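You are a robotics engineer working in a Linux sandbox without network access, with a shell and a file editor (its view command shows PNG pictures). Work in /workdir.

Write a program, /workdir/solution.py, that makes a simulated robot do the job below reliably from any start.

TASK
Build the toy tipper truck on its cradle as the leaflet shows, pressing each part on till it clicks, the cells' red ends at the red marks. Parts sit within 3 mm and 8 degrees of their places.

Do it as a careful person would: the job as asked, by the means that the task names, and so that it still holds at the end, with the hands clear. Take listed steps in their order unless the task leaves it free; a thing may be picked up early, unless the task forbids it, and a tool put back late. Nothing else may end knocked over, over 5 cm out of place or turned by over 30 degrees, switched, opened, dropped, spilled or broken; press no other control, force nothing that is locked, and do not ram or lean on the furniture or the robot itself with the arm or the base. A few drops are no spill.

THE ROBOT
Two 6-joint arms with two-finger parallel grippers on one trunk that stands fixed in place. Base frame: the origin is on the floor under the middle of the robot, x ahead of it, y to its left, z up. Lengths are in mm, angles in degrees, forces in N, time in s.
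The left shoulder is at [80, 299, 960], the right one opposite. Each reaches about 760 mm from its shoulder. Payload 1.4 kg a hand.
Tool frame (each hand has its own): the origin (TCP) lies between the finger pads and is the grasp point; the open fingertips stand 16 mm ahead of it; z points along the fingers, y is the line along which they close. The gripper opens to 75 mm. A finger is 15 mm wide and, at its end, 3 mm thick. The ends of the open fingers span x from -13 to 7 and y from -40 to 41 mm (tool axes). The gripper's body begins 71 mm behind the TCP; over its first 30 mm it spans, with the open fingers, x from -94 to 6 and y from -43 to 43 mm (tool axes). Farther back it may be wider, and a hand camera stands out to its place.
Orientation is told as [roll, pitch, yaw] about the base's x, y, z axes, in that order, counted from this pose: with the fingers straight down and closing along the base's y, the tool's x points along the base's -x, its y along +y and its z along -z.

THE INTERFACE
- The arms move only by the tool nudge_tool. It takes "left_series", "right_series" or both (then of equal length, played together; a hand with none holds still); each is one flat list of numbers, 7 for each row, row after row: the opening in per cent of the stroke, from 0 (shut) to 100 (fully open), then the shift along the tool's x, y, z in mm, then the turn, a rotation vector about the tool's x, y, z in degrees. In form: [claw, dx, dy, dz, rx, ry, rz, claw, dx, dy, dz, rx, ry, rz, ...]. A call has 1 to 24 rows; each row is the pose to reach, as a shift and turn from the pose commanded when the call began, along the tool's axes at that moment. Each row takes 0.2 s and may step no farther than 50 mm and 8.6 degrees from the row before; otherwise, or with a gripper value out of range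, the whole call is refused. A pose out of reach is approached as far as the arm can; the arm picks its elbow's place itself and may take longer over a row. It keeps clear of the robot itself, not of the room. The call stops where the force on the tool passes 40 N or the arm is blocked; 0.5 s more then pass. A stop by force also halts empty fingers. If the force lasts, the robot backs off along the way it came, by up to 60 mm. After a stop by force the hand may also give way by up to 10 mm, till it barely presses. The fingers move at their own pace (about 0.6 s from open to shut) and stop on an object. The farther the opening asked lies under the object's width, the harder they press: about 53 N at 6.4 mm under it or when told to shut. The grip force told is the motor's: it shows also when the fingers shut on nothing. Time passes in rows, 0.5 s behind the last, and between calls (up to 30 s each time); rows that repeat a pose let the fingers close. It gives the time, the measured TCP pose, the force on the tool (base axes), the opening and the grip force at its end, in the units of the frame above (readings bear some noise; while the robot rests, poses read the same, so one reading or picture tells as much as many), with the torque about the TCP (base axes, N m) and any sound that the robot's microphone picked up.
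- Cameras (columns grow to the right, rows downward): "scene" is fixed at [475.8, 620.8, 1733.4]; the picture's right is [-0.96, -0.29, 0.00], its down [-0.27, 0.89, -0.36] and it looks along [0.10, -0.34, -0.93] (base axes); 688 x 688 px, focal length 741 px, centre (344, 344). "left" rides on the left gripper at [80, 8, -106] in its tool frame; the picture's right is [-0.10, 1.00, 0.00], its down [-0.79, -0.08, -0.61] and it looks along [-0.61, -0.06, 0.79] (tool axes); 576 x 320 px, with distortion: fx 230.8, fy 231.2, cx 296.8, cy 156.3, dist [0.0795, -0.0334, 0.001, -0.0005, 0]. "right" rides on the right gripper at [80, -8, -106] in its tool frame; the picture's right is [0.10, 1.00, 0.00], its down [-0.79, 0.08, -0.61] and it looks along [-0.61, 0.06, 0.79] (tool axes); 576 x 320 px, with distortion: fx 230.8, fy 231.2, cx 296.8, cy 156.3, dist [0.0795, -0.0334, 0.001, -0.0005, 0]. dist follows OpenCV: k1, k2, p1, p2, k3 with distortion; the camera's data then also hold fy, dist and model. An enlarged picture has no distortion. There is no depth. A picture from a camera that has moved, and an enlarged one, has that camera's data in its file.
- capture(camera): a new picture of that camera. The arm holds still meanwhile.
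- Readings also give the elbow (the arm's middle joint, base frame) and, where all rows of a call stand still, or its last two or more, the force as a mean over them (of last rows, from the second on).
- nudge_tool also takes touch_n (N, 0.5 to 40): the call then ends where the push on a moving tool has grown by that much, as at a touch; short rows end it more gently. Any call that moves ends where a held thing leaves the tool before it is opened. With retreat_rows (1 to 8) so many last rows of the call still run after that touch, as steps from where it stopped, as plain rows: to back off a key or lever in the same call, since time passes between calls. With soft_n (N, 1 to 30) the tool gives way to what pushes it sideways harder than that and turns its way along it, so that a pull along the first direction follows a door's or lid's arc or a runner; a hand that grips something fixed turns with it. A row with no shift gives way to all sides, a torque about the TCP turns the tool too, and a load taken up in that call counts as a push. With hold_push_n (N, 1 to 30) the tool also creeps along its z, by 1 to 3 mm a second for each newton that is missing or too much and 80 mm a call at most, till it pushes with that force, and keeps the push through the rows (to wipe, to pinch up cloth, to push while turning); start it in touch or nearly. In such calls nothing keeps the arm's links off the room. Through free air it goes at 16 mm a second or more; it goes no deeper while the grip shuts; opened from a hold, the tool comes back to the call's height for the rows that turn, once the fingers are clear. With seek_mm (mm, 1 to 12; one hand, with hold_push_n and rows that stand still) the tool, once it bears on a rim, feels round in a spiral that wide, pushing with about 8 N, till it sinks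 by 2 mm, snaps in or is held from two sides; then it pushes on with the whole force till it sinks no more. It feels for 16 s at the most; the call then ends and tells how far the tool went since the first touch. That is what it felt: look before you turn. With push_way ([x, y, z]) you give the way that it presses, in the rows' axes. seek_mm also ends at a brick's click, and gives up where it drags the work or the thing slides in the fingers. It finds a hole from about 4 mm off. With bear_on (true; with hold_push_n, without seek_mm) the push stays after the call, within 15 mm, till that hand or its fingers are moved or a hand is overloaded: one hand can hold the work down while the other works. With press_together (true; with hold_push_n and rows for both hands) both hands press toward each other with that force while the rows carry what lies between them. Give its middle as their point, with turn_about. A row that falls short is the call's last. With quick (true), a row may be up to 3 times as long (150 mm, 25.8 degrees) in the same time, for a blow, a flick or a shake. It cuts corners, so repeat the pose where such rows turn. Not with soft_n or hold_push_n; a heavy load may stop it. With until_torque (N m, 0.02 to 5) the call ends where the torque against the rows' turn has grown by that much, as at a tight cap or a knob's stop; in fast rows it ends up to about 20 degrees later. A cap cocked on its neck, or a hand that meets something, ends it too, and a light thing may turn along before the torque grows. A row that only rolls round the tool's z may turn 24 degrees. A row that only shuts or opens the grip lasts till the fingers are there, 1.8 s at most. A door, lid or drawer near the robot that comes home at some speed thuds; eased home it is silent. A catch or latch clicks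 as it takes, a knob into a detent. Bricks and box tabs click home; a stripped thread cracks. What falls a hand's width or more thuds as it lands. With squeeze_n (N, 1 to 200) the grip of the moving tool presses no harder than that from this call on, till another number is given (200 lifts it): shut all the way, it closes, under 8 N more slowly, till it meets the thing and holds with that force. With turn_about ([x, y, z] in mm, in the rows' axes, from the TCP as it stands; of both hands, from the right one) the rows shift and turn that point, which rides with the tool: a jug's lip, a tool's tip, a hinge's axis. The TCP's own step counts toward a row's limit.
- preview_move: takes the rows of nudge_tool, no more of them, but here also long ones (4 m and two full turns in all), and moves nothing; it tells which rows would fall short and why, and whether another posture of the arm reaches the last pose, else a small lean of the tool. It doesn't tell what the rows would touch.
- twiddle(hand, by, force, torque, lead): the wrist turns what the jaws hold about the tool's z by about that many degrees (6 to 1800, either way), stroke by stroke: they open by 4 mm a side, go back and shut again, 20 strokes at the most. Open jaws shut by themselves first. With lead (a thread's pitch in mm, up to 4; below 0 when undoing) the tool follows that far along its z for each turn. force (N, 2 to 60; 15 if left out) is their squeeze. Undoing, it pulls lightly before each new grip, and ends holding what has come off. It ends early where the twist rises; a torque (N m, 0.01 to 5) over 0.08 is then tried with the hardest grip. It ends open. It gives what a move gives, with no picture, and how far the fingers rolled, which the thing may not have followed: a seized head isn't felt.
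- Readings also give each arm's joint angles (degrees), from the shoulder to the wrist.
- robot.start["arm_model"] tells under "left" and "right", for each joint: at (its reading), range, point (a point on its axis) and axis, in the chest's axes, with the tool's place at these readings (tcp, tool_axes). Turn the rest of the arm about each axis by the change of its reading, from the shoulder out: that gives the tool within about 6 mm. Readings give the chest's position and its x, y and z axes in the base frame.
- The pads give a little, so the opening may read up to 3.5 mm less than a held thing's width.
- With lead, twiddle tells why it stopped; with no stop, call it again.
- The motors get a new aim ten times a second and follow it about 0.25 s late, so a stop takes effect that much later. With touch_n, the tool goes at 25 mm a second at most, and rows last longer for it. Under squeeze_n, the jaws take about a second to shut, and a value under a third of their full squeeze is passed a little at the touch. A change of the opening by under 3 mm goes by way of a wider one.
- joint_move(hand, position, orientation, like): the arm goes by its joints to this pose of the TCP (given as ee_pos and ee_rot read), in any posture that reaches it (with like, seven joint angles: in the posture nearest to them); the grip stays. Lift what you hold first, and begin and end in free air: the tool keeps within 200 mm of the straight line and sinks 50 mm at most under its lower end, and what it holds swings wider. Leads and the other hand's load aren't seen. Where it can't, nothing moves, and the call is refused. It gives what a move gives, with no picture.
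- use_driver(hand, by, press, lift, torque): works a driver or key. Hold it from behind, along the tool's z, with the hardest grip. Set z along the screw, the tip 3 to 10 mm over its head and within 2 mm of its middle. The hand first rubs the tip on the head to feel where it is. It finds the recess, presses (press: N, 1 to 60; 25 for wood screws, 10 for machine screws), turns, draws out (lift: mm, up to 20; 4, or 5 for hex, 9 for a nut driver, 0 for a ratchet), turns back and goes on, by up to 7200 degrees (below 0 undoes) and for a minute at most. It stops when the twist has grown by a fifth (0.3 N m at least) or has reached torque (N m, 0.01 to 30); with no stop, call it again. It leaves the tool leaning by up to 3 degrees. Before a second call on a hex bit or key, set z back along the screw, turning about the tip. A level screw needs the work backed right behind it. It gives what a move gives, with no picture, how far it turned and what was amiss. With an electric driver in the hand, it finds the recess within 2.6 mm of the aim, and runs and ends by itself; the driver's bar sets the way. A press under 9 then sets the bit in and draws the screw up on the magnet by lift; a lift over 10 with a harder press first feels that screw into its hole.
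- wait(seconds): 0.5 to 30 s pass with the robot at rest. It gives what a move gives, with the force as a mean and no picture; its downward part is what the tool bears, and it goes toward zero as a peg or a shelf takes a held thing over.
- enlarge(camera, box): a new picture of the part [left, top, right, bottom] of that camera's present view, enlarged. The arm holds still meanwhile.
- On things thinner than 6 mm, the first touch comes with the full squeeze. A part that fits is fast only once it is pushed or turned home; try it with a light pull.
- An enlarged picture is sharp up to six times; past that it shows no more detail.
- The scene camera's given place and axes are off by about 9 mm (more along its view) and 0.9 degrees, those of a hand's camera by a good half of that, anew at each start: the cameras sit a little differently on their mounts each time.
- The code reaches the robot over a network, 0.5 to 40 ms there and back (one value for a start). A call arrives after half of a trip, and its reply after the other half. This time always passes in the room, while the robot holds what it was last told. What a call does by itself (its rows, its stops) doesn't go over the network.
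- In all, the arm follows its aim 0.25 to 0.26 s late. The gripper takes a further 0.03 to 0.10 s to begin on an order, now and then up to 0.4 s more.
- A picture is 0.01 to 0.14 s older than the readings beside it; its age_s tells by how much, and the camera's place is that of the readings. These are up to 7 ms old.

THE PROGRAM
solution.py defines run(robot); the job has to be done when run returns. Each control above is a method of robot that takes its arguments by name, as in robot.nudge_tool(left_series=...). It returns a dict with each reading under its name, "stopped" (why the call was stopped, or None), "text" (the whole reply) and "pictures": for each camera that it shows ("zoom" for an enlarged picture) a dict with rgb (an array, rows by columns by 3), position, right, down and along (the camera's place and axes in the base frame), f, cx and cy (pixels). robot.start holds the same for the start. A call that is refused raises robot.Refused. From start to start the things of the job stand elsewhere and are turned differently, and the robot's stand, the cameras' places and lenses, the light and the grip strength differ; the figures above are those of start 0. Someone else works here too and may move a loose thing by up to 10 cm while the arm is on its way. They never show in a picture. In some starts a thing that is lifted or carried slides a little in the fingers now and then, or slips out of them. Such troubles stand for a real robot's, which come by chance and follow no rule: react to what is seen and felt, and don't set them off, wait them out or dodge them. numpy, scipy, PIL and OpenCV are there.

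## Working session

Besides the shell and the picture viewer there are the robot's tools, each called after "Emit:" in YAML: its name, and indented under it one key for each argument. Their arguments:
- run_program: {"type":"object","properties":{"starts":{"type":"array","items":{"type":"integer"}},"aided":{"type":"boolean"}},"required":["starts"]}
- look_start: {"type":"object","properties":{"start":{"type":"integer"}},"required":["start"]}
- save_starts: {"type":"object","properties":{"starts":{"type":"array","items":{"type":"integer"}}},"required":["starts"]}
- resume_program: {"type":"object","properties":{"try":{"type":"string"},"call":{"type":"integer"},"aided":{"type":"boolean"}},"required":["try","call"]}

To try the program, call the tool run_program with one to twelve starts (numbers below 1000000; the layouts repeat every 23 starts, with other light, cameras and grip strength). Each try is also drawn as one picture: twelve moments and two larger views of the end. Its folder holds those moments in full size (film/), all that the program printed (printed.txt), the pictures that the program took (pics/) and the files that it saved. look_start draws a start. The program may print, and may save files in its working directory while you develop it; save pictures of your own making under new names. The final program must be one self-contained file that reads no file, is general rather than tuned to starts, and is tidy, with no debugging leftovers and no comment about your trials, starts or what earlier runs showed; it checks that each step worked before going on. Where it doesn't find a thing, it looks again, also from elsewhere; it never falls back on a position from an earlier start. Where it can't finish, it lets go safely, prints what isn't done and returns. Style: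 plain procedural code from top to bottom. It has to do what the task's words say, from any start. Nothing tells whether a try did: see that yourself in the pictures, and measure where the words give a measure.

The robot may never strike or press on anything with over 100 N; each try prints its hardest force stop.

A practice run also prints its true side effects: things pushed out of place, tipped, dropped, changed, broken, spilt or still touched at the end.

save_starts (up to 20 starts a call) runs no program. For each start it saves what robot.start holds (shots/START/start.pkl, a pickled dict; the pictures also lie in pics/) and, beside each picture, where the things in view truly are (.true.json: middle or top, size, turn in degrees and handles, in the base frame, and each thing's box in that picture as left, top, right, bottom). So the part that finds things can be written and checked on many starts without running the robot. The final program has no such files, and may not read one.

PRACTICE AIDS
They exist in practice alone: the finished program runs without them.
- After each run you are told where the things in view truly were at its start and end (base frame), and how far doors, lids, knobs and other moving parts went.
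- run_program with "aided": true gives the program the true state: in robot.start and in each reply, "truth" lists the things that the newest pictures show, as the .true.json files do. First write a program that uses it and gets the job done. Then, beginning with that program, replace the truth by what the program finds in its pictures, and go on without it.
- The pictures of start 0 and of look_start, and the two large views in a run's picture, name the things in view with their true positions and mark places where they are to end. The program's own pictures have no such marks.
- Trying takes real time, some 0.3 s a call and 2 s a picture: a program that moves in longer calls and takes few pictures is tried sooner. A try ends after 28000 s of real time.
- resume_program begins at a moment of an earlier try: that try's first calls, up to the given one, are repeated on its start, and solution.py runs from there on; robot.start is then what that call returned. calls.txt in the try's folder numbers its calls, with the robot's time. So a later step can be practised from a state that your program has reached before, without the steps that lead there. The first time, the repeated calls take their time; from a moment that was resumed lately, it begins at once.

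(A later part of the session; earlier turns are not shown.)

```bash
cd /workdir; sed -n 415,600p src/8_job.py; cat src/9_run.py
```

```text
def mount(job, thing):
    """Fit one part to the truck: step by step as it lies, with as many tries as it takes, within reason.
    It leaves off, with the hand free, where something seems amiss with the truck itself."""
    lie, misses, troubles, troubled, pokes = None, 0, 0, False, 0
    for _ in range(TRIES):
        seats, amiss = seats_for(job, thing), job.popped or troubles > 2
        try:
            if troubled or (job.clicked and job.held):
                troubled = False
                recover(job, seats)
            elif job.clicked:
                thing.seat = min(seats, key=lambda seat: length((seat_pose(seat) - thing.pose)[:3, 3]))
                thing.pose, thing.lost, thing.fitted, job.clicked = seat_pose(thing.seat), False, True, False
            elif job.held:
                marks = rate_seats(job, thing, seats, *present_grip(job))[:, 0]
                if lie or amiss or marks.max() < BAD_MARK or misses >= len(ASIDE):
                    set_down(job, seats, lie or UPRIGHT)
                else:
                    put_in(job, seats[marks.argmax()], misses)
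                    misses += 1
            elif amiss:
                return
            elif thing.lost:
                seek(job, thing, seats)
                if thing.lost:
                    break
            elif seat_under(thing, seats) and thing.name == "chassis":
                thing.fitted = True
            elif seat_under(thing, seats) and pokes < 2:
                pokes += 1
                press_on(job, thing, seat_under(thing, seats))
                if not job.clicked:
                    review(job, thing)
            else:
                if seat_under(thing, seats) and thing.name == "axle":  # on its side it looks alike, but won't click
                    thing.pose = thing.pose @ shift(z=7) @ turn(y=90) @ shift(z=-7)
                misses, troubles, pokes = 0, 0, 0
                lie = take(job, thing, seats)
        except (Trouble, job.robot.Refused) as trouble:
            print(f"{thing.name}: {trouble}")
            troubles, troubled = troubles + 1, True
        if thing.fitted:
            return
    raise Trouble(f"the {thing.name} can't be {'found' if thing.lost else 'fitted'}")


# ---------------------------------------------------------------- checking the truck


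def pose_askew(job):
    """The pose of the chassis, where the scene camera shows that the truck has come out of its cradle.
    That camera can't tell how far off the truck is, so shifts along its line of sight don't count."""
    def within(*spread):
        return fit(sights, np.eye(4), np.c_[np.diag(spread), np.r_[8 * sight, 0, 0, 0]], parts[0].pose)

    parts, sight = truck(job)[1:], job.scene[:3, 3] / length(job.scene[:3, 3])
    sights = [(joined(parts), block(job, look(job, corners(truck(job), 15), "scene"), parts))]
    kept, moved = within(0.5, 1, 0.3, 0.3, 0.2, 0.5), within(4, 4, 3, 5, 1.5, 3)
    if max(kept.share, moved.share) < 0.3:
        moved = within(14, 8, 3, 4, 2, 4)
    far = length(np.cross(apply(moved.pose - np.eye(4), corners(parts[:1])), sight)).max() > 3.2
    if not far or moved.share < max(kept.share + 0.05, 0.3):
        return None
    pose = moved.pose @ parts[0].pose
    return shift(*sight * (SEATED + 3 - pose[2, 3]) / sight[2]) @ pose


def set_back(job):
    """Lift the truck, which the hand holds by one of its parts, and lower it into its cradle by eye.
    Where it stays up on the cradle's lips, the hand feels for the way in, and failing that begins again."""
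    place_truck(job, shift(z=SEATED))
    goal, lead = job.held.pose @ inv(job.in_hand), None
    for _ in range(3):
        rise(job)
        jump(job, job.joints)
        lead = settle(job, shift(z=20) @ goal, DOWN, 1.5, 2, lead)
        place_truck(job, tool_pose(job) @ inv(goal) @ shift(z=SEATED))
        locate_hand(job, look(job, corners(truck(job))), truck(job)[:1])
        lead = settle(job, shift(z=11) @ goal, DOWN, 1, 3, lead)
        go_in(job, shift(z=11) @ goal, goal, lead)
        press(job, goal, lead, 3 * DOWN)
        if gap(tool_pose(job), goal)[2] > 2.5:
            send(job, [job.command], touching=True, hold_push_n=6, seek_mm=4, push_way=(DOWN @ goal[:3, :3]).tolist())
            job.command = job.joints
        if gap(tool_pose(job), goal)[2] < 2.5:
            break
    place_truck(job, shift(z=SEATED))
    let_go(job)


def set_right(job):
    """See that the truck sits in its cradle. If it doesn't, take it by its topmost part and set it back."""
    for _ in range(4):
        if job.held:
            set_back(job)
        place_truck(job, shift(z=SEATED))
        step_aside(job)
        pose = pose_askew(job)
        if pose is None:
            return
        top = [part for part in truck(job) if part.name in ("chassis", "cover", "cab", "bed")][-1]
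        poses, widths, demerits = grips(top.name)
        try:
            place_truck(job, pose)
            best = (merit(rate(job, top, top.pose @ poses, widths, 8)) - demerits).argmax()
            grasp(job, top, poses[best], widths[best], 50)
        finally:
            place_truck(job, shift(z=SEATED))
    raise Trouble("the truck doesn't sit in its cradle")


def find_loose(job):
    """An earlier part was heard to come off. One that is gone counts as lost; if none is,
    they are pressed in turn till one clicks."""
    view, parts = look(job, corners(truck(job), 15), "scene"), truck(job)[:1:-1]
    results = [locate(job, view, part, freedom(part.name, 1, 1)) for part in parts]
    shares = [result.share if result.count > 60 else 1 for result in results]
    if min(shares, default=1) < 0.2:
        gone, parts = parts[np.argmin(shares)], []
        gone.fitted, gone.lost = False, True
    for part in parts:
        with suppress(Trouble):
            if not job.clicked:
                press_on(job, part, part.seat)
    job.popped = job.clicked = False
    step_aside(job)


# ---------------------------------------------------------------- the job


def make_job(robot):
    """All that is known of the arm, the cameras and the things, as it stands at the start."""
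    job = SimpleNamespace(robot=robot, base=np.eye(4), errors=np.zeros(18), doubt=np.zeros((18, 18)), opening=STROKE,
                          held=None, clicked=False, popped=False, before=None, balance=dict(scene=1, left=1, right=1),
                          things=[new_thing(name) for name in ["cradle"] + PARTS])
    use_arm(job, "left")
    return job


def draw_back(job):
    for side, y in (("right", -250), ("left", 250)):
        take_readings(job, job.robot.joint_move(hand=side, position=[260, y, 1020], orientation=[0, 0, 0],
                                                like=job.robot.start[side + "_joint angles"]))
    jump(job, job.joints)


def find_eye(job):
    for tilt in (40, 30, 50):
        hover(job, (20, -10, 150), 90, tilt)
        if calibrate_eye(job):
            return


def get_ready(job):
    """Take the hands out of the scene camera's way, find the things, and learn the hand's errors."""
    for step in (draw_back, find_cradle, step_aside, spot_lost, find_eye, find_hand):
        persist(job, step)
    if any(thing.lost for thing in job.things):
        persist(job, survey)
    job.things += [new_thing("holder", shift(*thing.pose[:2, 3])) for thing in others(job) if KINDS[thing.name].rest]


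def build_truck(job):
    """Fit the parts in the leaflet's order, and check the truck after each."""
    def rank(thing):
        return PARTS.index(thing.name), not thing.taken, np.inf if thing.lost else thing.pose[:2, 3] @ [1, 0.7]

    for _ in range(len(PARTS) + 6):
        persist(job, set_right if truck(job)[1:] else step_aside)
        if job.popped:
            persist(job, find_loose)
        loose = [thing for thing in job.things if thing.name in PARTS and not thing.fitted]
        if not loose:
            return
        note_table(job, min(loose, key=rank))
        mount(job, min(loose, key=rank))


def leave(job):
    """Put down what the hand still holds, and take the hand away."""
    if job.held and job.held.fitted:
        set_back(job)
    if job.held:
        seats = seats_for(job, job.held)
        recover(job, seats)
        if job.held:
            set_down(job, seats, lie_of(job.held))
    if truck(job):
        persist(job, step_aside)


def run(robot):
    job = make_job(robot)
    for steps in ((get_ready, build_truck), (leave,)):
        try:
            for step in steps:
                step(job)
        except (Trouble, robot.Refused) as trouble:
            print(trouble)
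    left = [thing.name for thing in job.things if thing.name in PARTS and not thing.fitted]
    print("Not fitted: " + ", ".join(left) if left else "The truck is built.")
```

```bash
cd /workdir; cat src/6_plan.py
```

```text
# ---------------------------------------------------------------- keeping clear

TIP, ROOT = finger_solids(0)[:2]
FINGER_SKIN = np.vstack([skin([TIP, np.maximum(ROOT, [6, -99, -99])], 3), skin([ROOT], 7),
                         skin(carriage_solids(0)[:1], 14)])
BODY_SKIN = skin([BODY, box(-80, -10, -35, 35, -200, -120)], 16)
CAMERA_SKIN = skin([box(-13, 13, -13, 13, -27, 0)], 7)
TABLE = np.array([(0, 0, 1, 0)])
LEAFLET = np.array([(0, -0.866, 0.5, 54), (1, 0, 0, -225)])  # it leans behind one plane and ends at the other


def hand_skin(job, width):
    finger = FINGER_SKIN + [0, width / 2, 0]
    return np.vstack([finger, finger * [1, -1, 1], BODY_SKIN, apply(job.eye, CAMERA_SKIN)])


def clearance(tools, points, things, most=20, fixed=(TABLE, LEAFLET)):
    """For each tool pose, how far points that ride on the tool keep from table, leaflet and things."""
    least = np.full(len(tools), float(most))
    for planes in fixed:
        local = planes @ tools
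        least = np.minimum(least, ((local[..., :3] @ points.T).min(2) + local[..., 3]).max(1))
    for thing in things:
        form = KINDS[thing.name].form
        middle = (form.corners.min(0) + form.corners.max(0)) / 2
        radius = length(form.corners - middle).max() + most
        poses = inv(thing.pose) @ tools
        centres = apply(inv(poses), [middle])[:, 0]
        squares = (centres ** 2).sum(1)[:, None] - 2 * centres @ points.T + (points ** 2).sum(1)
        pose, point = np.nonzero(squares < radius ** 2)
        local = np.einsum("nij,nj->ni", poses[pose, :3, :3], points[point]) + poses[pose, :3, 3]
        np.minimum.at(least, pose, distance(local, form, most))
    return least


def raised(job, joints, height):
    """Joint angles that have the tool higher, and leaning more if they must."""
    tool = tool_pose(job, joints)
    axis = np.cross(tool[:3, 3] - shoulder(job), [0, 0, 1])
    for lean in (0, 6, 12, 20, 30):
        goal = from_six(np.r_[tool[:3, 3] + [0, 0, height], lean * axis / length(axis)]) @ shift(*-tool[:3, 3]) @ tool
        higher, room = reach(job, goal, joints)
        if room > 1 and higher[2] > min(joints[2] - 2, straightest(job) + 6):
            return higher
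    return joints - [0, height / 9, 0, 0, 0, 0]


def travel(job, goal):
    """Go to joint angles, by as low a way as keeps the hand and what it holds clear of everything."""
    points = hand_skin(job, job.width)
    if job.held:
        points = np.vstack([points, apply(job.in_hand, KINDS[job.held.name].skin)])
    heights = (0, 30, 60, 100, 150)
    ups, downs = ([raised(job, joints, h) if h else joints for h in heights] for joints in (job.joints, goal))
    ways = []
    for up, down in sorted(np.ndindex(5, 5), key=sum):
        corners = [job.joints, ups[up], downs[down], goal]
        legs = [np.linspace(a, b, int(length((b - a) * [10, 9, 7, 4, 4, 2]) / 18) + 2)[1:]
                for a, b in zip(corners, corners[1:]) if abs(a - b).max() > 0.01]
        tools = tool_pose(job, np.vstack([job.joints] + legs))
        clear = clearance(tools, points, others(job, job.held))
        wanted = np.min([clear[k] - 3 + 0.2 * length((tools - tools[k])[:, :3, 3]) for k in (0, -1)], 0).clip(max=16)
        ways.append(((clear - wanted).min(), legs))
        if ways[-1][0] >= 0:
            break
    for leg in max(ways, key=lambda way: way[0])[1]:
        follow(job, np.vstack([leg[1:-1:2], leg[-1]]))
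    jump(job, job.joints)


def approach(job, goal, offset):
    """Travel to a tool pose shifted by an offset, or by as much of it as the arm reaches."""
    travel(job, line(job, shift(*offset) @ goal, goal, None, 2)[0])


def hover(job, anchor, azimuth, tilt):
    """Travel to a hand pose, or to one as much nearer to the shoulder and as much turned away from it
    as the joints need to keep well off their ends."""
    toward, aslant = shoulder(job) - anchor, wrap(bearing(job, anchor) - azimuth)
    goals = np.array([hand_pose(anchor + nearer * toward, azimuth + share * aslant, tilt)
                      for share in (0, 0.25, 0.5, 1) for nearer in np.arange(0, 0.2, 0.02)])
    travel(job, joints_for(job, goals[reach(job, goals)[1].clip(max=20).argmax()]))


def hand_pose(anchor, azimuth, tilt, roll=0):
    """The tool pose that has the fingertips' lower corner at the anchor. The fingers lean from straight down
    by tilt toward the azimuth, and that plane is rolled about the azimuth's line."""
    return shift(*anchor) @ turn(z=azimuth) @ turn(x=roll) @ turn(y=180 - tilt) @ shift(-6.5, 0, -16)


def grips(name, far=False):
    """Ways to hold a kind of thing: the tool's poses in its frame, the widths between the pads and demerits.
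    With far, also those that reach farthest and serve only to fetch it nearer."""
    def ways(width, anchors, azimuths, tilts, best, twist=0, roll=0, demerit=0.0):
        return [(turn(z=azimuth) @ hand_pose((-back, side, height), twist, tilt, roll), width,
                 demerit + abs(tilt - best) / 25 + (twist + roll) / 20 + k / 5)
                for k, (back, side, height) in enumerate(anchors) for azimuth in azimuths for tilt in tilts]

    if name == "chassis":
        found = (ways(54, [(50, 0, 8)], [180], range(10, 55, 4), 24)
                 + ways(54, [(10, 0, 6)], [0], range(0, 49, 4), 20, demerit=1))
    elif name == "axle":
        found = ways(30, [(6, 0, 8.5)], [0, 180], range(20, 53, 4), 28)
    elif name == "gearbox":
        found = (ways(26, [(-1, 0, 12.5), (3, 0, 12.5)], [180], range(0, 57, 4), 36)
                 + ways(26, [(6, 0, 12.5)], [0], range(0, 49, 4), 20))
    elif name == "cell":
        found = ways(14, [(5, 0, -3.5)], [0, 180], range(-12, 49, 4), 24)
    elif name == "cover":
        found = ways(54, [(6, 0, 9)], [0, 180], range(10, 59, 4), 30)
    elif name == "wheel":
        found = (ways(44, [(4, 0, -5), (0, 0, -5), (-3, 0, -5)], [90, -90], range(16, 53, 4), 30)
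                 + ways(44, [(-5.5, 0, -5), (-5.5, 0, -4), (-5.5, 0, -3)], [-90], range(40, 61, 2), 40, demerit=0.6)
                 + ways(44, [(-7, 0, -3)], [-90], range(54, 61, 2), 40, demerit=1.2))
    elif name == "cab":
        found = (ways(52, [(4, 0, 30)], [180, 0], range(10, 67, 4), 34)
                 + ways(52, [(16, 0, 30)], [180], range(50, 67, 2), 34))
    elif name == "bed":
        found = ways(58, [(0, 0, 14), (20, 0, 16), (40, 0, 22)], [180], range(10, 63, 4), 34)
        found += far * ways(3, [(39, 27.5, 33)], [180], range(40, 69, 2), 40, demerit=1)
        for twist in far * (0, 6, 12, 18, 24):
            found += ways(3, [(6, twist / 7 - 59.5, 33)], [90], range(40, 69, 2), 40, twist=twist, demerit=1)
    else:
        found = ways(16, [(3, 0, 4)], range(-45, 46, 15), range(12, 53, 4), 28)
        for roll, back, height in far * ((0, 3, 6), (0, 0, 7.5), (12, 0, 7.5), (18, 0, 7.5), (24, 0, 7.5), (29, 0, 8)):
            found += ways(16, [(back, 0, height)], [-0.8 * roll], np.arange(50, 59, 0.5), 28,
                          roll=roll, demerit=1 - back / 5)
    return [np.array(column) for column in zip(*found)]


def grips_all_round(name, pose):
    """Ways to hold a thing that lies anyhow, told as by grips: from all sides that have the fingers point down."""
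    spins = range(-60, 91, 30) if on_end(name, pose) else [0]
    found = []
    for axis, width, place in HANDLES[name]:
        for spin, sense, depth in product(spins, (0, 180), (5, 1) if name in AXES else (5, 1, -3.5)):
            handle = spun(name, spin) @ shift(*place) @ turn(z=sense + 90 * (axis == 0))
            ways = (handle @ turn(y=angle) @ shift(z=depth - 16) for angle in range(0, 360, 3))
            found += [(way, width, (5 - depth) / 6 + abs(spin) / 200) for way in ways
                      if -0.68 < -(pose @ way)[2, 0] < 0.82 and (pose @ way)[2, 2] < -0.56]
    return [np.array(column) for column in zip(*found)]


def squared(grip):
    """A grip as it is once the pads have turned flat faces square to themselves."""
    pad, across = apply(grip, [3, 0, 10]), grip[:3, 1]
    return shift(*pad) @ from_six(np.r_[0, 0, 0, np.degrees(np.cross(across, across.round()))]) @ shift(*-pad) @ grip


def rate(job, thing, tools, widths, spare, way=DOWN, force=0, lane=None):
    """A mark in mm for how well the hand can hold a thing at these tool poses, having come along a lane
    and at last along a way."""
    lane = way if lane is None else lane
    joints, room = reach(job, tools)
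    for k in np.flatnonzero(room > 0) if force else ():
        pushing = joints[k] + push_lead(job, joints[k], force * way)
        room[k] = min(room[k], (pushing - job.arm.limits[0]).min(), (job.arm.limits[1] - pushing).min())
    before, room_before = reach(job, shift(*-18 * way) @ tools, joints)
    bend, least_bend = (angles[:, 2] - straightest(job) for angles in (joints, np.minimum(joints, before)))
    marks = np.min([room, room_before + 3, 0.5 + least_bend / 10, 3 + least_bend / 2], 0).clip(max=8)
    if force:
        marks = np.minimum(marks, bend / 2 - 3 if way[2] else least_bend / 4 - 1.5)
    for width in set(widths):
        points = hand_skin(job, min(width + spare, STROKE))
        for back in (0 * way, 8 * way, 8 * way + 6 * lane):
            some = np.flatnonzero((widths == width) & (marks > -4))
            clear = clearance(shift(*-back) @ tools[some], points, others(job, thing), 8)
            marks[some] = np.minimum(marks[some], clear)
    return marks


def rate_swing(job, thing, poses):
    """A mark for grips that meet a flat face askew: the thing swings square as the fingers close."""
    swings = np.array([pose @ inv(squared(pose)) for pose in poses])
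    angles = length(to_six(swings)[:, 3:])
    free = clearance(thing.pose @ swings, KINDS[thing.name].skin, others(job, thing), 20, []) - 14
    return np.where((angles > 1) & (thing.name not in AXES), np.minimum(free, 3 - angles / 16), 8)


def merit(*marks):
    """One figure for several marks: the least counts most, and little is gained past 3 mm."""
    return np.minimum(np.min(np.broadcast_arrays(*marks), 0), 3) + 0.05 * sum(marks)


def seat_pose(seat, offset=np.eye(4)):
    """Where a part is to be; an offset is taken about its origin, along the axes of what it sits on."""
    return seat.on.pose @ shift(*seat.place) @ offset @ seat.turned


def release_pose(seat):
    """Where the hand takes a part before it lets go."""
    return seat_pose(seat, seat.entry[-1][0])


def rate_seats(job, thing, seats, poses, widths):
    """A mark for each seat and each grip."""
    return np.array([rate(job, thing, release_pose(seat) @ poses, widths, 1 if seat.tight else 3, seat.way, seat.most,
                          seat.lane) - seat.demerit for seat in seats])


def table_room(job, tools, widths):
    """How far the hand keeps from the table at tool poses."""
    return clearance(tools, hand_skin(job, min(widths.max() + 12, STROKE)), [], 8, [TABLE])


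def resting_places(job, thing, lie):
    """Free places to set a thing down in a lie, and their demerits: spots on the table where parts lay,
    and the holders of its kind."""
    known = [other for other in job.things if other.name in PARTS and other.home is not None]
    spots = [middle_of(new_thing(other.name, other.home))[:2] for other in known if not KINDS[other.name].rest]
    spots.sort(key=lambda spot: length(spot - shoulder(job)[:2]))
    places = [shift(*spot) @ turn(z=angle) @ lying(thing.name, lie)
              for spot, angle in product(spots[:4], range(0, 360, 12))]
    held = KINDS[thing.name].rest and lie == UPRIGHT
    holders = [other.home @ turn(z=angle) for other in known for angle in (0, 180) if held and other.name == thing.name]
    demerits = np.r_[np.full(len(places), 2.0 * bool(held)), np.zeros(len(holders))]
    places = np.array(places + holders)
    obstacles = [other for other in others(job, thing) if other.name != "holder" or not held]
    free = clearance(places, KINDS[thing.name].skin, obstacles, 12, [LEAFLET])
    return places[free >= free.max() - 3], demerits[free >= free.max() - 3]


def onward(job, thing, seats, lie):
    """The grips that take a thing on from a lie, as grips tells them, and marks for them where they lead:
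    at a seat, or on the table in a better lie."""
    if lie == UPRIGHT:
        poses, widths, demerits = grips(thing.name)
        return poses, widths, demerits, rate_seats(job, thing, seats, poses, widths).max(0)
    poses, widths, demerits = grips_all_round(thing.name, lying(thing.name, lie))
    marks = np.max([table_room(job, lying(thing.name, better) @ poses, widths)
                    for better in better_lies(thing.name, lie)], 0)
    return poses, widths, demerits, np.minimum(marks, table_room(job, lying(thing.name, lie) @ poses, widths))


def staging(job, thing, seats, lie, poses, widths):
    """For each of these grips, the merit and the pose of the best place to set the thing down in a lie,
    from where it can be taken on."""
    next_poses, next_widths, demerits, marks = onward(job, thing, seats, lie)
    places, drawbacks = resting_places(job, thing, lie)
    again = np.max([merit(rate(job, thing, places @ next_poses[k], next_widths[[k] * len(places)], 12), marks[k])
                    - demerits[k] for k in np.argsort(demerits - merit(marks))[:4]], 0) - drawbacks
    places, again = (values[np.argsort(-again)[:480 // len(poses)]] for values in (places, again))
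    merits = np.array([again + merit(rate(job, thing, places @ pose, np.full(len(places), width), 12))
                       for pose, width in zip(poses, widths)])
    return merits.max(1), places[merits.argmax(1)]


def out_of_reach(job, thing):
    """Whether it is the beacon, standing so far off that only the fingertips get to it."""
    far = length((thing.pose[:3, 3] - shoulder(job))[:2]) > 640
    return far and thing.name == "beacon" and lie_of(thing) == UPRIGHT


def choose_grip(job, thing, seats):
    """The best grip for a thing where it lies, and its width. Unless it serves at a seat, also the lie
    in which it is to set the thing down first."""
    lie, spare = lie_of(thing), 14 if thing.name == "cover" else 8  # a touch on its rim would tip the cover over
    here = np.array([-99])
    if lie == UPRIGHT:
        poses, widths, demerits, seated = onward(job, thing, seats, lie)
        here = rate(job, thing, thing.pose @ poses, widths, spare)
        direct = merit(here, seated) - demerits
        best = direct.argmax()
        good = thing.taken or direct[best] > (merit(8, seated) - demerits).max() - 2
        if good and here[best] > 0.5 and seated[best] > min(0.5, seated.max() - 1):
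            return poses[best], widths[best], None
        poses, widths, demerits = grips(thing.name, far=True)
        here = np.minimum(rate(job, thing, thing.pose @ poses, widths, spare), rate_swing(job, thing, poses))
        if out_of_reach(job, thing) and here.max() > -2:
            return poses[(merit(here) - demerits).argmax()], widths[0], lie
    if here.max() < 1.5:
        more = grips_all_round(thing.name, thing.pose)
        marks = rate(job, None, thing.pose @ more[0], more[1], spare)
        if lie != UPRIGHT or marks.max() > here.max() + 0.7:
            (poses, widths, demerits), here = more, marks
    for aim in better_lies(thing.name, lie) + [lie]:
        marks = np.minimum(here, table_room(job, lying(thing.name, aim) @ poses, widths))
        if marks.max() > (-5 if aim == lie else 1):
            some = np.flatnonzero(marks > min(marks.max() - 0.7, 3))
            some = some[np.argsort(demerits[some], kind="stable")][:48]
            some = some[::len(some) // 12 + 1]
            later = staging(job, thing, seats, aim, poses[some], widths[some])[0]
            best = some[(merit(here[some]) - 0.5 * demerits[some] + later).argmax()]
            if aim == lie or later.max() > 1.5:
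                return poses[best], widths[best], aim
    raise Trouble(f"the hand can't get at the {thing.name}")
```

```bash
cd /workdir; cat src/7_survey.py; cat src/5_look.py
```

```text
# ---------------------------------------------------------------- finding the things on the table

TABLE_HEIGHTS = (750, 800, 700, 850, 650)
WORK_AREA = np.mgrid[-380:351:4, -260:81:4, 0:1].reshape(3, -1).T
WIDE_AREA = np.mgrid[-400:421:3, -290:141:3, 0:1].reshape(3, -1).T
PLAINEST_FIRST = ("cell", "bed", "cab", "cover", "beacon", "axle", "chassis", "wheel", "gearbox")
FOLDED_OUTWARD = np.array([-67.0, 4, 97, 79, 90, 0])


def new_thing(name, pose=None):
    """A thing of the job. Without a pose it counts as lost till it is found."""
    return SimpleNamespace(name=name, pose=pose, home=pose, lost=pose is None, fitted=False, taken=False,
                           sought=False, guessed=[], seat=None)


def balance_colours(job, view, camera):
    spots = np.array([spot for _, spot in KINDS["cradle"].spots])
    shown = spots[in_sight(view, spots, [view.hand])]
    if len(shown):
        job.balance[camera] = CRADLE_COLOUR / np.median(view.rgb[cells_of(view, project(view, shown))], 0).clip(60)


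def find_cradle(job):
    """Find the cradle with the scene camera, which faces the leaflet. Make its frame the one that places
    are told in, and choose the arm."""
    view = make_view(job.robot.capture(camera="scene")["pictures"]["scene"])
    places = np.mgrid[150:900:5, -1000:1001:5, 0:1].reshape(3, -1).T
    places = places[length(abs(places[:, :2]) - abs(job.arm.points[0, :2])) < 780]
    found = (pose for height in TABLE_HEIGHTS
             for score, pose in detect_upright(view, "cradle", places + [0, 0, height], 1) if score > 1.12)
    pose, job.scene = next(found, None), view.pose
    if pose is None:
        raise Trouble("the cradle doesn't show")
    if apply(inv(pose), view.pose[:3, 3])[1] > 0:
        pose = pose @ turn(z=180)
    use_arm(job, "left" if pose[1, 3] > 0 else "right")
    take_readings(job, job.robot.wait(seconds=0.5))
    view = look(job, corners([new_thing("cradle", pose)], 40), "scene")
    sight = apply(inv(pose), view.pose[:3, 3])
    spread = np.diag([3.0, 3, 0, 0, 0, 2])
    spread[:3, 2] = 25 * sight / length(sight)
    job.base = inv(fit([(KINDS["cradle"].form, view)], pose, spread[:, [0, 1, 2, 5]]).pose)
    job.scene = view.pose = job.base @ view.pose
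    view.hand = (view.hand[0], tool_pose(job))
    balance_colours(job, view, "scene")
    job.things[0].pose, job.things[0].lost, job.things[0].fitted = np.eye(4), False, True
    jump(job, job.joints)


def ways_round(name, pose):
    """An upright pose, and those turned about the thing's middle that it may be mistaken for."""
    middle = shift(*KINDS[name].middle)
    angles = dict(cover=(0, 90), cab=(0, 90, 180, 270), wheel=(0,)).get(name, range(0, KINDS[name].period, 180))
    return [pose @ middle @ turn(z=angle) @ inv(middle) for angle in angles]


def best_way_round(view, name, pose, spread):
    """Fit a thing as it is thought to lie and turned round: the best score of edges and colours, and that pose."""
    fits = [fit([(KINDS[name].form, view)], way, spread) for way in ways_round(name, pose)]
    score, pose = best_apart([(f.share + colour_share(view, KINDS[name], f.pose), f.pose) for f in fits])[0]
    return score, right_way_round(view, pose) if name == "wheel" else pose


def facing_out(job, name, pose):
    """A pose, spun to suit the arm if it is that of a round thing whose axis stands upright."""
    if not on_end(name, pose):
        return pose
    x, y, _ = pose[:3, HANDLES[name][0][0]]
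    angle = bearing(job, pose[:3, 3]) + 90 - np.degrees(np.arctan2(y, x))
    return pose @ spun(name, angle * pose[2, AXES[name]].round())


def note_pose(job, thing, pose):
    """Take a thing as found. Where it is found first is its home."""
    thing.pose, thing.lost = facing_out(job, thing.name, pose), False
    if thing.home is None:
        thing.home = thing.pose.copy()


def spot(job, view, camera, thing):
    """Look for a lost thing in a view of the table, and make sure of it in a closer one."""
    places = WORK_AREA + [0, 0, KINDS[thing.name].rest]
    for other in (other for other in others(job) if other.name != "holder"):
        local, size = apply(inv(other.pose), places), KINDS[other.name]
        places = places[((local < size.low - 6) | (local > size.high + 6))[:, :2].any(1)]
    best, found = 1.0, None
    for _, pose in detect_upright(block(job, view, []), thing.name, places, 3):
        close = look(job, corners([new_thing(thing.name, pose)], 20), camera)
        score, pose = best_way_round(close, thing.name, pose, (2, 2, 0, 0, 0, 3 * (KINDS[thing.name].period > 1)))
        best, found = (score, pose) if score > best else (best, found)
        if best > 1.2:
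            break
    if found is not None:
        note_pose(job, thing, found)


def spot_lost(job, camera="scene"):
    view = look(job, WORK_AREA, camera)
    for thing in sorted((t for t in job.things if t.lost), key=lambda t: PLAINEST_FIRST.index(t.name)):
        spot(job, view, camera, thing)


def step_aside(job):
    travel(job, FOLDED_OUTWARD)


def survey(job):
    """Find the lost things: with the scene camera, and failing that with the hand's, from several places."""
    step_aside(job)
    spot_lost(job)
    for anchor, azimuth, tilt in (((30, -190, 130), 110, 5), ((-110, -130, 130), 150, 25), ((200, -130, 130), 90, 0)):
        if any(thing.lost for thing in job.things):
            hover(job, anchor, azimuth, tilt)
            spot_lost(job, job.side)


def note_table(job, thing):
    """Keep a picture of the table with a thing blotted out, to tell later where that thing has got to.
    For one that is lost already, an earlier picture tells more."""
    if thing.lost and job.before is not None:
        return
    view = look(job, WIDE_AREA, "scene")
    job.before = view.rgb.astype(np.float32)
    if not thing.lost:
        cv2.fillConvexPoly(job.before, cv2.convexHull(project(view, corners([thing])).astype(np.int32)), (-99,) * 3)


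def changes(job, view):
    """Masks of the largest patches in which a view differs from the picture that was kept."""
    gain = np.median((view.rgb + 1.0) / (job.before.clip(0) + 1))
    difference = abs(cv2.GaussianBlur(view.rgb - gain * job.before, (0, 0), 1)).max(2)
    mask = cv2.morphologyEx(np.uint8(difference > 9 + 3 * np.median(difference)), cv2.MORPH_OPEN, np.ones((3, 3)))
    count, labels = cv2.connectedComponents(cv2.dilate(mask, np.ones((13, 13))))
    patches = [mask * (labels == label) for label in range(1, count)]
    return sorted((patch for patch in patches if patch.sum() > 30), key=lambda patch: -int(patch.sum()))[:4]


def look_at_change(job, view, patch):
    """A close view of a patch of change, with no edges but those in it."""
    pixels = np.argwhere(patch)[:, ::-1]
    rays = np.c_[(np.vstack([pixels.min(0) - 10, pixels.max(0) + 10]) - view.centre) / view.f, np.ones(2)]
    close = look(job, apply(view.pose, 1000 * rays), "scene")
    scale = close.f / view.f
    mask = cv2.warpAffine(patch, np.c_[scale * np.eye(2), close.centre - scale * (view.centre - 0.5)], close.size)
    close.maps["change"] = mask > 0
    inside = cv2.dilate(mask, np.ones((int(6 * scale),) * 2))[cells_of(close, close.places)] > 0
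    set_edges(close, close.places[inside], close.angles[inside], close.strengths[inside])
    return close


def relief(job):
    """A function that tells how high the known things reach at places on the table. Rods don't count."""
    def cells(points):
        return tuple(np.moveaxis(points[..., :2] / 2 + 350, -1, 0).astype(int).clip(0, 699))

    tops = np.zeros((700, 700))
    for other in others(job):
        points = skin(KINDS[other.name].form.solids, 1.5)
        points = apply(other.pose, points[abs(points[:, 1]) < 20] if other.name in ("axle", "gearbox") else points)
        np.maximum.at(tops, cells(points), points[:, 2])
    return lambda points: tops[cells(points)]


def come_to_rest(ground, body, places):
    """Places for the middle of a body of points, each brought to the height at which it rests on the ground."""
    return np.c_[places[:, :2], (ground(places[:, None] + 0.85 * body) - body[:, 2]).max(1)]


def fallen_poses(view, name, ground):
    """Turns that a fallen thing may have, each with the places near a change where it would rest on the ground."""
    floor = WIDE_AREA + ground(WIDE_AREA)[:, None] * [0, 0, 1]
    area = WIDE_AREA[np.any([shows(view, "change", floor + [0, 0, height]) for height in (7, 16, 28, 44)], 0)]
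    leaning = dict(cell=[(0, y) for y in range(-24, 25, 12)], wheel=[(x, 0) for x in range(0, 91, 15)], axle=[UPRIGHT])
    points = np.random.default_rng(0).permutation(KINDS[name].skin)[:200]
    for lie in leaning.get(name, [UPRIGHT] + LIES.get(name, [])):
        for angle in range(0, 1 if on_end(name, turn(*lie)) else 360, 12):
            turned = turn(z=angle) @ turn(*lie) @ shift(*-KINDS[name].middle)
            yield turned, come_to_rest(ground, apply(turned, points), area)


def levelled(thing):
    """The pose of a thing that lies flat on the table over the origin, turned nearly as this one is."""
    flat = lying(thing.name, lie_of(thing))
    return turn(z=heading(thing.pose @ inv(flat))) @ flat


def likely_poses(thing, seats, ground):
    """Where a lost thing is apt to be: in a seat, or round about under the place where it was last,
    turned as it was there or lying level."""
    poses = [shift(*-2 * seat.way) @ seat_pose(seat) for seat in seats]
    if thing.pose is None:
        return poses
    sort, around = KINDS[thing.name], middle_of(thing) + np.mgrid[-27:28:9, -9:10:9, 0:1].reshape(3, -1).T
    for pose in (thing.pose, levelled(thing)):
        turned = shift(*-apply(pose, sort.middle)) @ pose
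        poses += [shift(*place) @ turned for place in come_to_rest(ground, apply(turned, sort.skin), around)]
    return poses


def fit_fallen(job, view, name, pose, ground, spread):
    """The score and the pose of a fit that lets a thing lean. What nearly lies flat on the table is made to,
    and what leans on nothing or lies within something scores less."""
    sort = KINDS[name]
    axes = np.diag(np.array(freedom(name, 0, 7), float))
    axes[:3, :3] = pose[:3, :3].T * spread
    result = fit([(sort.form, view)], pose, axes[:, axes.any(0)], pose @ shift(*sort.middle))
    score = result.share * result.count / (result.count + 50) + 0.6 * colour_share(view, fallen(name), result.pose)
    thing = new_thing(name, result.pose)
    flat, middle = levelled(thing), middle_of(thing)
    floor = ground(middle + 0.7 * apply(flat, sort.skin)).max()
    height = floor + apply(flat, sort.middle)[2]
    score -= 0.3 * (clearance(thing.pose[None], sort.skin, [], 0, [LEAFLET])[0] < -24)
    if floor < 8 and length(gap(thing.pose, flat)[3:]) < 9 and abs(height - middle[2]) < 10:
        sight = view.pose[:3, 3] - middle
        x, y, _ = middle + sight * (height - middle[2]) / sight[2]
        return score + 0.06, shift(x, y, floor) @ flat
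    return score - 0.25 * (abs(clearance(thing.pose[None], sort.skin, others(job), 6, [LEAFLET])[0]) > 5), thing.pose


def spot_fallen(job, view, thing, ground, poses):
    """Scored poses, from the best down, for a thing that lies about at one of these in a view of a change."""
    poses = [pose for pose in poses if shows(view, "change", apply(pose, KINDS[thing.name].skin)).mean() > 0.1]
    return sorted((fit_fallen(job, view, thing.name, pose, ground, (3, 3, 1.5)) for pose in poses),
                  key=lambda result: -result[0])


def look_over(job, points):
    """Go to where the hand's camera sees the most of these points, and give its view from there."""
    middle = points.mean(0)
    ways = np.array(list(product((55, 85, 115), (-40, 0, 40), (-30, 0, 30), (-15, 5, 25, 45))))
    tools = np.array([shift(*middle) @ turn(z=bearing(job, middle) + aside) @ hand_pose((ahead, 0, height), 0, tilt)
                      for height, aside, ahead, tilt in ways])
    marks = rate(job, None, tools, np.full(len(tools), STROKE), 0).clip(max=4) - length(ways - [55, 0, 0, 15]) / 300
    view = make_view(job.robot.start["pictures"][job.side])
    for k in np.flatnonzero(marks > 0):
        view.pose, view.hand = tools[k] @ job.eye, (hand_shape(STROKE), tools[k])
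        marks[k] += 3 * len(in_sight(view, points, block(job, view, []).blockers)) / len(points)
    jaws(job, STROKE)
    travel(job, joints_for(job, tools[marks.argmax()]))
    locate_hand(job, look(job, corners(truck(job))))
    view = look(job, np.vstack([points + way for way in 20 * np.vstack([np.eye(3), -np.eye(3)])]))
    view.maps["change"] = np.ones(view.rgb.shape[:2], bool)
    return view


def make_sure(job, close, thing, ground, guesses):
    """The best score and pose for a thing by both cameras, once the scene camera has made its guesses.
    A place where the hand has reached for it in vain scores less."""
    points = KINDS[thing.name].skin[::5]
    view = look_over(job, np.vstack([apply(pose, points) for _, pose in guesses[:8]]))
    more = detect(view, fallen(thing.name), fallen_poses(close, thing.name, ground), 8, 0.3)
    results = []
    for score, pose in guesses[:8] + spot_fallen(job, close, thing, ground, more)[:6]:
        second, seen = fit_fallen(job, view, thing.name, pose, ground, (4, 4, 4))
        shown = len(in_sight(view, apply(pose, points), view.blockers)) / len(points)
        score += 0.15 * (not thing.taken and pose[2, 2] > 0.95)
        score -= 0.15 * sum(length(apply(pose - other, KINDS[thing.name].middle)) < 8 for other in thing.guessed)
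        results.append((score + second, seen, view) if second > 0.6
                       else (score + 0.6 - shown * (0.6 - second), pose, close))
    score, pose, view = max(results, key=lambda result: result[0])
    return score, right_way_round(view, pose) if thing.name == "wheel" else pose


def seek(job, thing, seats):
    """Find a thing that fell or was moved: among what has changed on the table, or else anywhere."""
    step_aside(job)
    view, ground, finds = look(job, WIDE_AREA, "scene"), relief(job), []
    for patch in changes(job, view):
        close = look_at_change(job, view, patch)
        if len(close.places) > 30:
            poses = detect(close, fallen(thing.name), fallen_poses(close, thing.name, ground), 10, 0.3)
            guesses = spot_fallen(job, close, thing, ground, poses + likely_poses(thing, seats, ground))
            finds += [(close, guesses)] * bool(guesses and guesses[0][0] > 0.55)
    best, found = 1.3, None
    for close, guesses in sorted(finds, key=lambda find: -find[1][0][0]):
        if best < 1.75:
            score, pose = make_sure(job, close, thing, ground, guesses)
            best, found = (score, pose) if score > best else (best, found)
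    if found is None:
        return survey(job)
    note_pose(job, thing, found)
    thing.sought, thing.guessed = True, thing.guessed + [thing.pose.copy()]


def find_hand(job):
    """Learn how the hand truly stands by looking at the cradle from several sides."""
    job.errors, job.doubt, seen = np.zeros(18), first_doubt(job), 0
    for anchor, azimuth, tilt in (((40, -80, 150), 115, 15), ((40, -30, 100), 75, 40),
                                  ((0, -10, 110), 110, 25), ((-15, -5, 110), 180, 35)):
        hover(job, anchor, azimuth, tilt)
        view = look(job, corners(truck(job), 10 if seen else 60))
        if locate_hand(job, view):
            if not seen and len(truck(job)) == 1:
                balance_colours(job, view, job.side)
            seen += 1
    if seen < 2:
        raise Trouble("the hand's camera doesn't see the cradle")
# ---------------------------------------------------------------- looking

BODY = box(-94, 8, -65, 65, -120, -60)


def joined(things):
    return shape([apply(thing.pose, solid) for thing in things for solid in KINDS[thing.name].form.solids])


def middle_of(thing):
    return apply(thing.pose, KINDS[thing.name].middle)


def truck(job):
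    return [thing for thing in job.things if thing.fitted]


def hand_shape(width):
    return shape(finger_solids(width) + carriage_solids(width) + [BODY])


def look(job, points, camera=None):
    """An enlarged picture (by the hand's camera, unless another is named) that takes in these points."""
    camera = camera or job.side
    lens, tool = job.robot.start["pictures"][camera], tool_pose(job)
    pose, least = (job.scene, 0.2) if camera == "scene" else (tool @ job.eye, 0.3)
    size = np.array(lens["rgb"].shape[1::-1])
    local = apply(inv(pose), points)
    pixels = ([lens["cx"], lens["cy"]] + 1.03 * lens["f"] * local[:, :2] / local[:, 2:].clip(20)).clip(0, size)
    half = size * np.clip(((np.ptp(pixels, axis=0) + 30) / size).max(), least, 1) / 2
    middle = ((pixels.min(0) + pixels.max(0)) / 2).clip(half, size - half)
    frame = np.r_[middle - half, middle + half].round().astype(int).tolist()
    reply = job.robot.enlarge(camera=camera, box=frame)
    listen(job, reply)
    view = make_view(reply["pictures"]["zoom"], job.balance[camera])
    view.pose = pose
    if job.held:
        job.held.pose = tool @ job.in_hand
    view.hand = (hand_shape(job.width), tool)
    return block(job, view, [])


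def block(job, view, leave_out):
    """The view with the hand and all things but these as what may hide something."""
    view.blockers = [view.hand] + [(KINDS[thing.name].form, thing.pose) for thing in others(job, *leave_out)]
    return view


def others(job, *things):
    return [thing for thing in job.things if not thing.lost and all(thing is not t for t in things)]


def calibrate_eye(job):
    """Find how the camera sits on the hand from how the fingers show in it."""
    sights = []
    for opening in (STROKE, 45, 22):
        jaws(job, opening)
        view = look(job, apply(tool_pose(job), box(-10, 10, -opening / 2 - 8, opening / 2 + 8, -25, 22)))
        view.pose, view.blockers = job.eye, []
        sights.append((shape(finger_solids(job.width)), view))
    result = fit(sights, np.eye(4), (7, 5, 7, 0.4, 0.4, 0.4))
    if result.share > 0.3:
        job.eye = inv(result.pose) @ job.eye
    return result.share > 0.3


def first_doubt(job):
    """The covariance of the arm's errors before any look. Those of the joints turn the hand by some degrees,
    but leave the fingertips nearly in place."""
    spread = np.diag([1.2, 2.2, 2.2, 2.8, 2, 3, 15, 15, 18, 0.3, 0.3, 1.2, 2, 2, 2, 0.5, 0.5, 0.5])
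    spread[6:9, :6] = -job.base[:3, :3] @ forward(job.arm, job.joints)[1][:3] @ spread[:6, :6]
    return spread @ spread.T


def locate_hand(job, view, marks=None):
    """Correct the arm's errors by how things of known place, the cradle and the truck unless others are named,
    show in a view (a Kalman step). Where they don't show well within the expected spread, a wider one is tried."""
    tool, marks = tool_pose(job), marks or truck(job)
    job.doubt += np.diag(np.r_[np.full(6, 0.1), np.zeros(12)] ** 2)
    rates = np.transpose([gap(tool, tool_pose(job, errors=job.errors + 0.01 * e)) / 0.01 for e in np.eye(18)])
    spread = np.linalg.cholesky(rates @ job.doubt @ rates.T)
    sights, pivot = [(joined(marks), block(job, view, marks))], shift(*tool[:3, 3])
    result, scale = fit(sights, np.eye(4), spread, pivot), 1
    if result.share < 0.42:
        wider = fit(sights, np.eye(4), 3 * spread, pivot)
        result, scale = (wider, 3) if wider.share > max(result.share + 0.08, 0.3) else (result, 1)
    if result.share < 0.22:
        return False
    gain = job.doubt @ rates.T @ inv(spread).T
    job.errors = job.errors + scale * gain @ result.state
    job.doubt -= gain @ (np.eye(6) - scale ** 2 * inv(result.information)) @ gain.T
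    view.pose, view.hand = tool_pose(job) @ job.eye, (view.hand[0], tool_pose(job))
    if job.held:
        job.held.pose[:] = tool_pose(job) @ job.in_hand
    return True


def corners(things, margin=0):
    """The corners of boxes round things."""
    return np.vstack([apply(t.pose, box(*np.c_[KINDS[t.name].low - margin, KINDS[t.name].high + margin].ravel()))
                      for t in things])


def place_truck(job, pose):
    """Take the chassis to have this pose, with the fitted parts in their seats."""
    for part in truck(job)[1:]:
        part.pose, part.lost = pose if part.name == "chassis" else seat_pose(part.seat), False


def locate_truck(job, view):
    """Correct the arm's errors, and follow the truck through the play that it has in the cradle."""
    if not locate_hand(job, view):
        raise Trouble("the truck doesn't show as it should")
    parts = truck(job)[1:]
    if parts:
        result = fit([(joined(parts), block(job, view, parts))], np.eye(4), (0.5, 0.5, 0, 0, 0, 0.3), parts[0].pose)
        if result.share < 0.18 and result.count > 200:
            raise Trouble("the truck isn't in its place")
        place_truck(job, result.pose @ parts[0].pose)


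def locate(job, view, thing, spread, pivot=None, pose=None):
    view = block(job, without_seams(view) if thing.name == "bed" else view, [thing])
    return fit([(KINDS[thing.name].form, view)], thing.pose if pose is None else pose, spread, pivot)


def locate_held(job, view):
    """Find how the held thing lies between the fingers, unless the truck hides it. It may have slid or turned."""
    if len(visible_edges(KINDS[job.held.name].form, job.held.pose, block(job, view, [job.held]))[0]) < 35:
        return
    pads = tool_pose(job) @ shift(z=8)
    askew = 10 if job.held.name == "beacon" else 1.5
    kept, slid = (locate(job, view, job.held, spread, pads)
                  for spread in ((0.6, 0.4, 0.6, 0.5, 0.8, 0.5), (4, 0.8, 4, askew, 9, askew)))
    result = slid if slid.share > kept.share + 0.08 else kept
    if result.share < 0.22:
        result = locate(job, view, job.held, (8, 1, 8, askew, 20, askew), pads)
    if result.share < 0.22:
        raise Trouble(f"the {job.held.name} doesn't show in the fingers")
    job.held.pose[:] = result.pose
    job.in_hand = inv(tool_pose(job)) @ result.pose


def right_way_round(view, pose):
    """A wheel's pose, turned round if need be: its hole is darker than the face round it, its hub is lighter.
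    One that hangs level at the height of the rods sits on a rod, with its hole inward."""
    if abs(pose[2, 3] - 50) < 8 and abs(pose[2, 1]) < 0.3:
        return pose if pose[1, 1] * pose[1, 3] < 0 else pose @ turn(z=180)
    eye = apply(inv(pose), view.pose[:3, 3])
    side, edge_on = np.sign(eye[1]), abs(eye[1]) < 0.25 * length(eye)
    if edge_on or not len(in_sight(view, apply(pose, [(0, 8 * side, 0)]), view.blockers)):
        return pose
    rings = (round_bar(1, (0, 0), *((8 * side, r) for r in radii)) for radii in ((0, 0.6, 1.2), (5, 7, 9, 10.5)))
    middle, face = (np.percentile(view.rgb[cells_of(view, project(view, apply(pose, ring)))][:, :2].mean(1), 15)
                    for ring in rings)
    return pose if (middle < 0.95 * face) == (side > 0) else pose @ turn(z=180)
```

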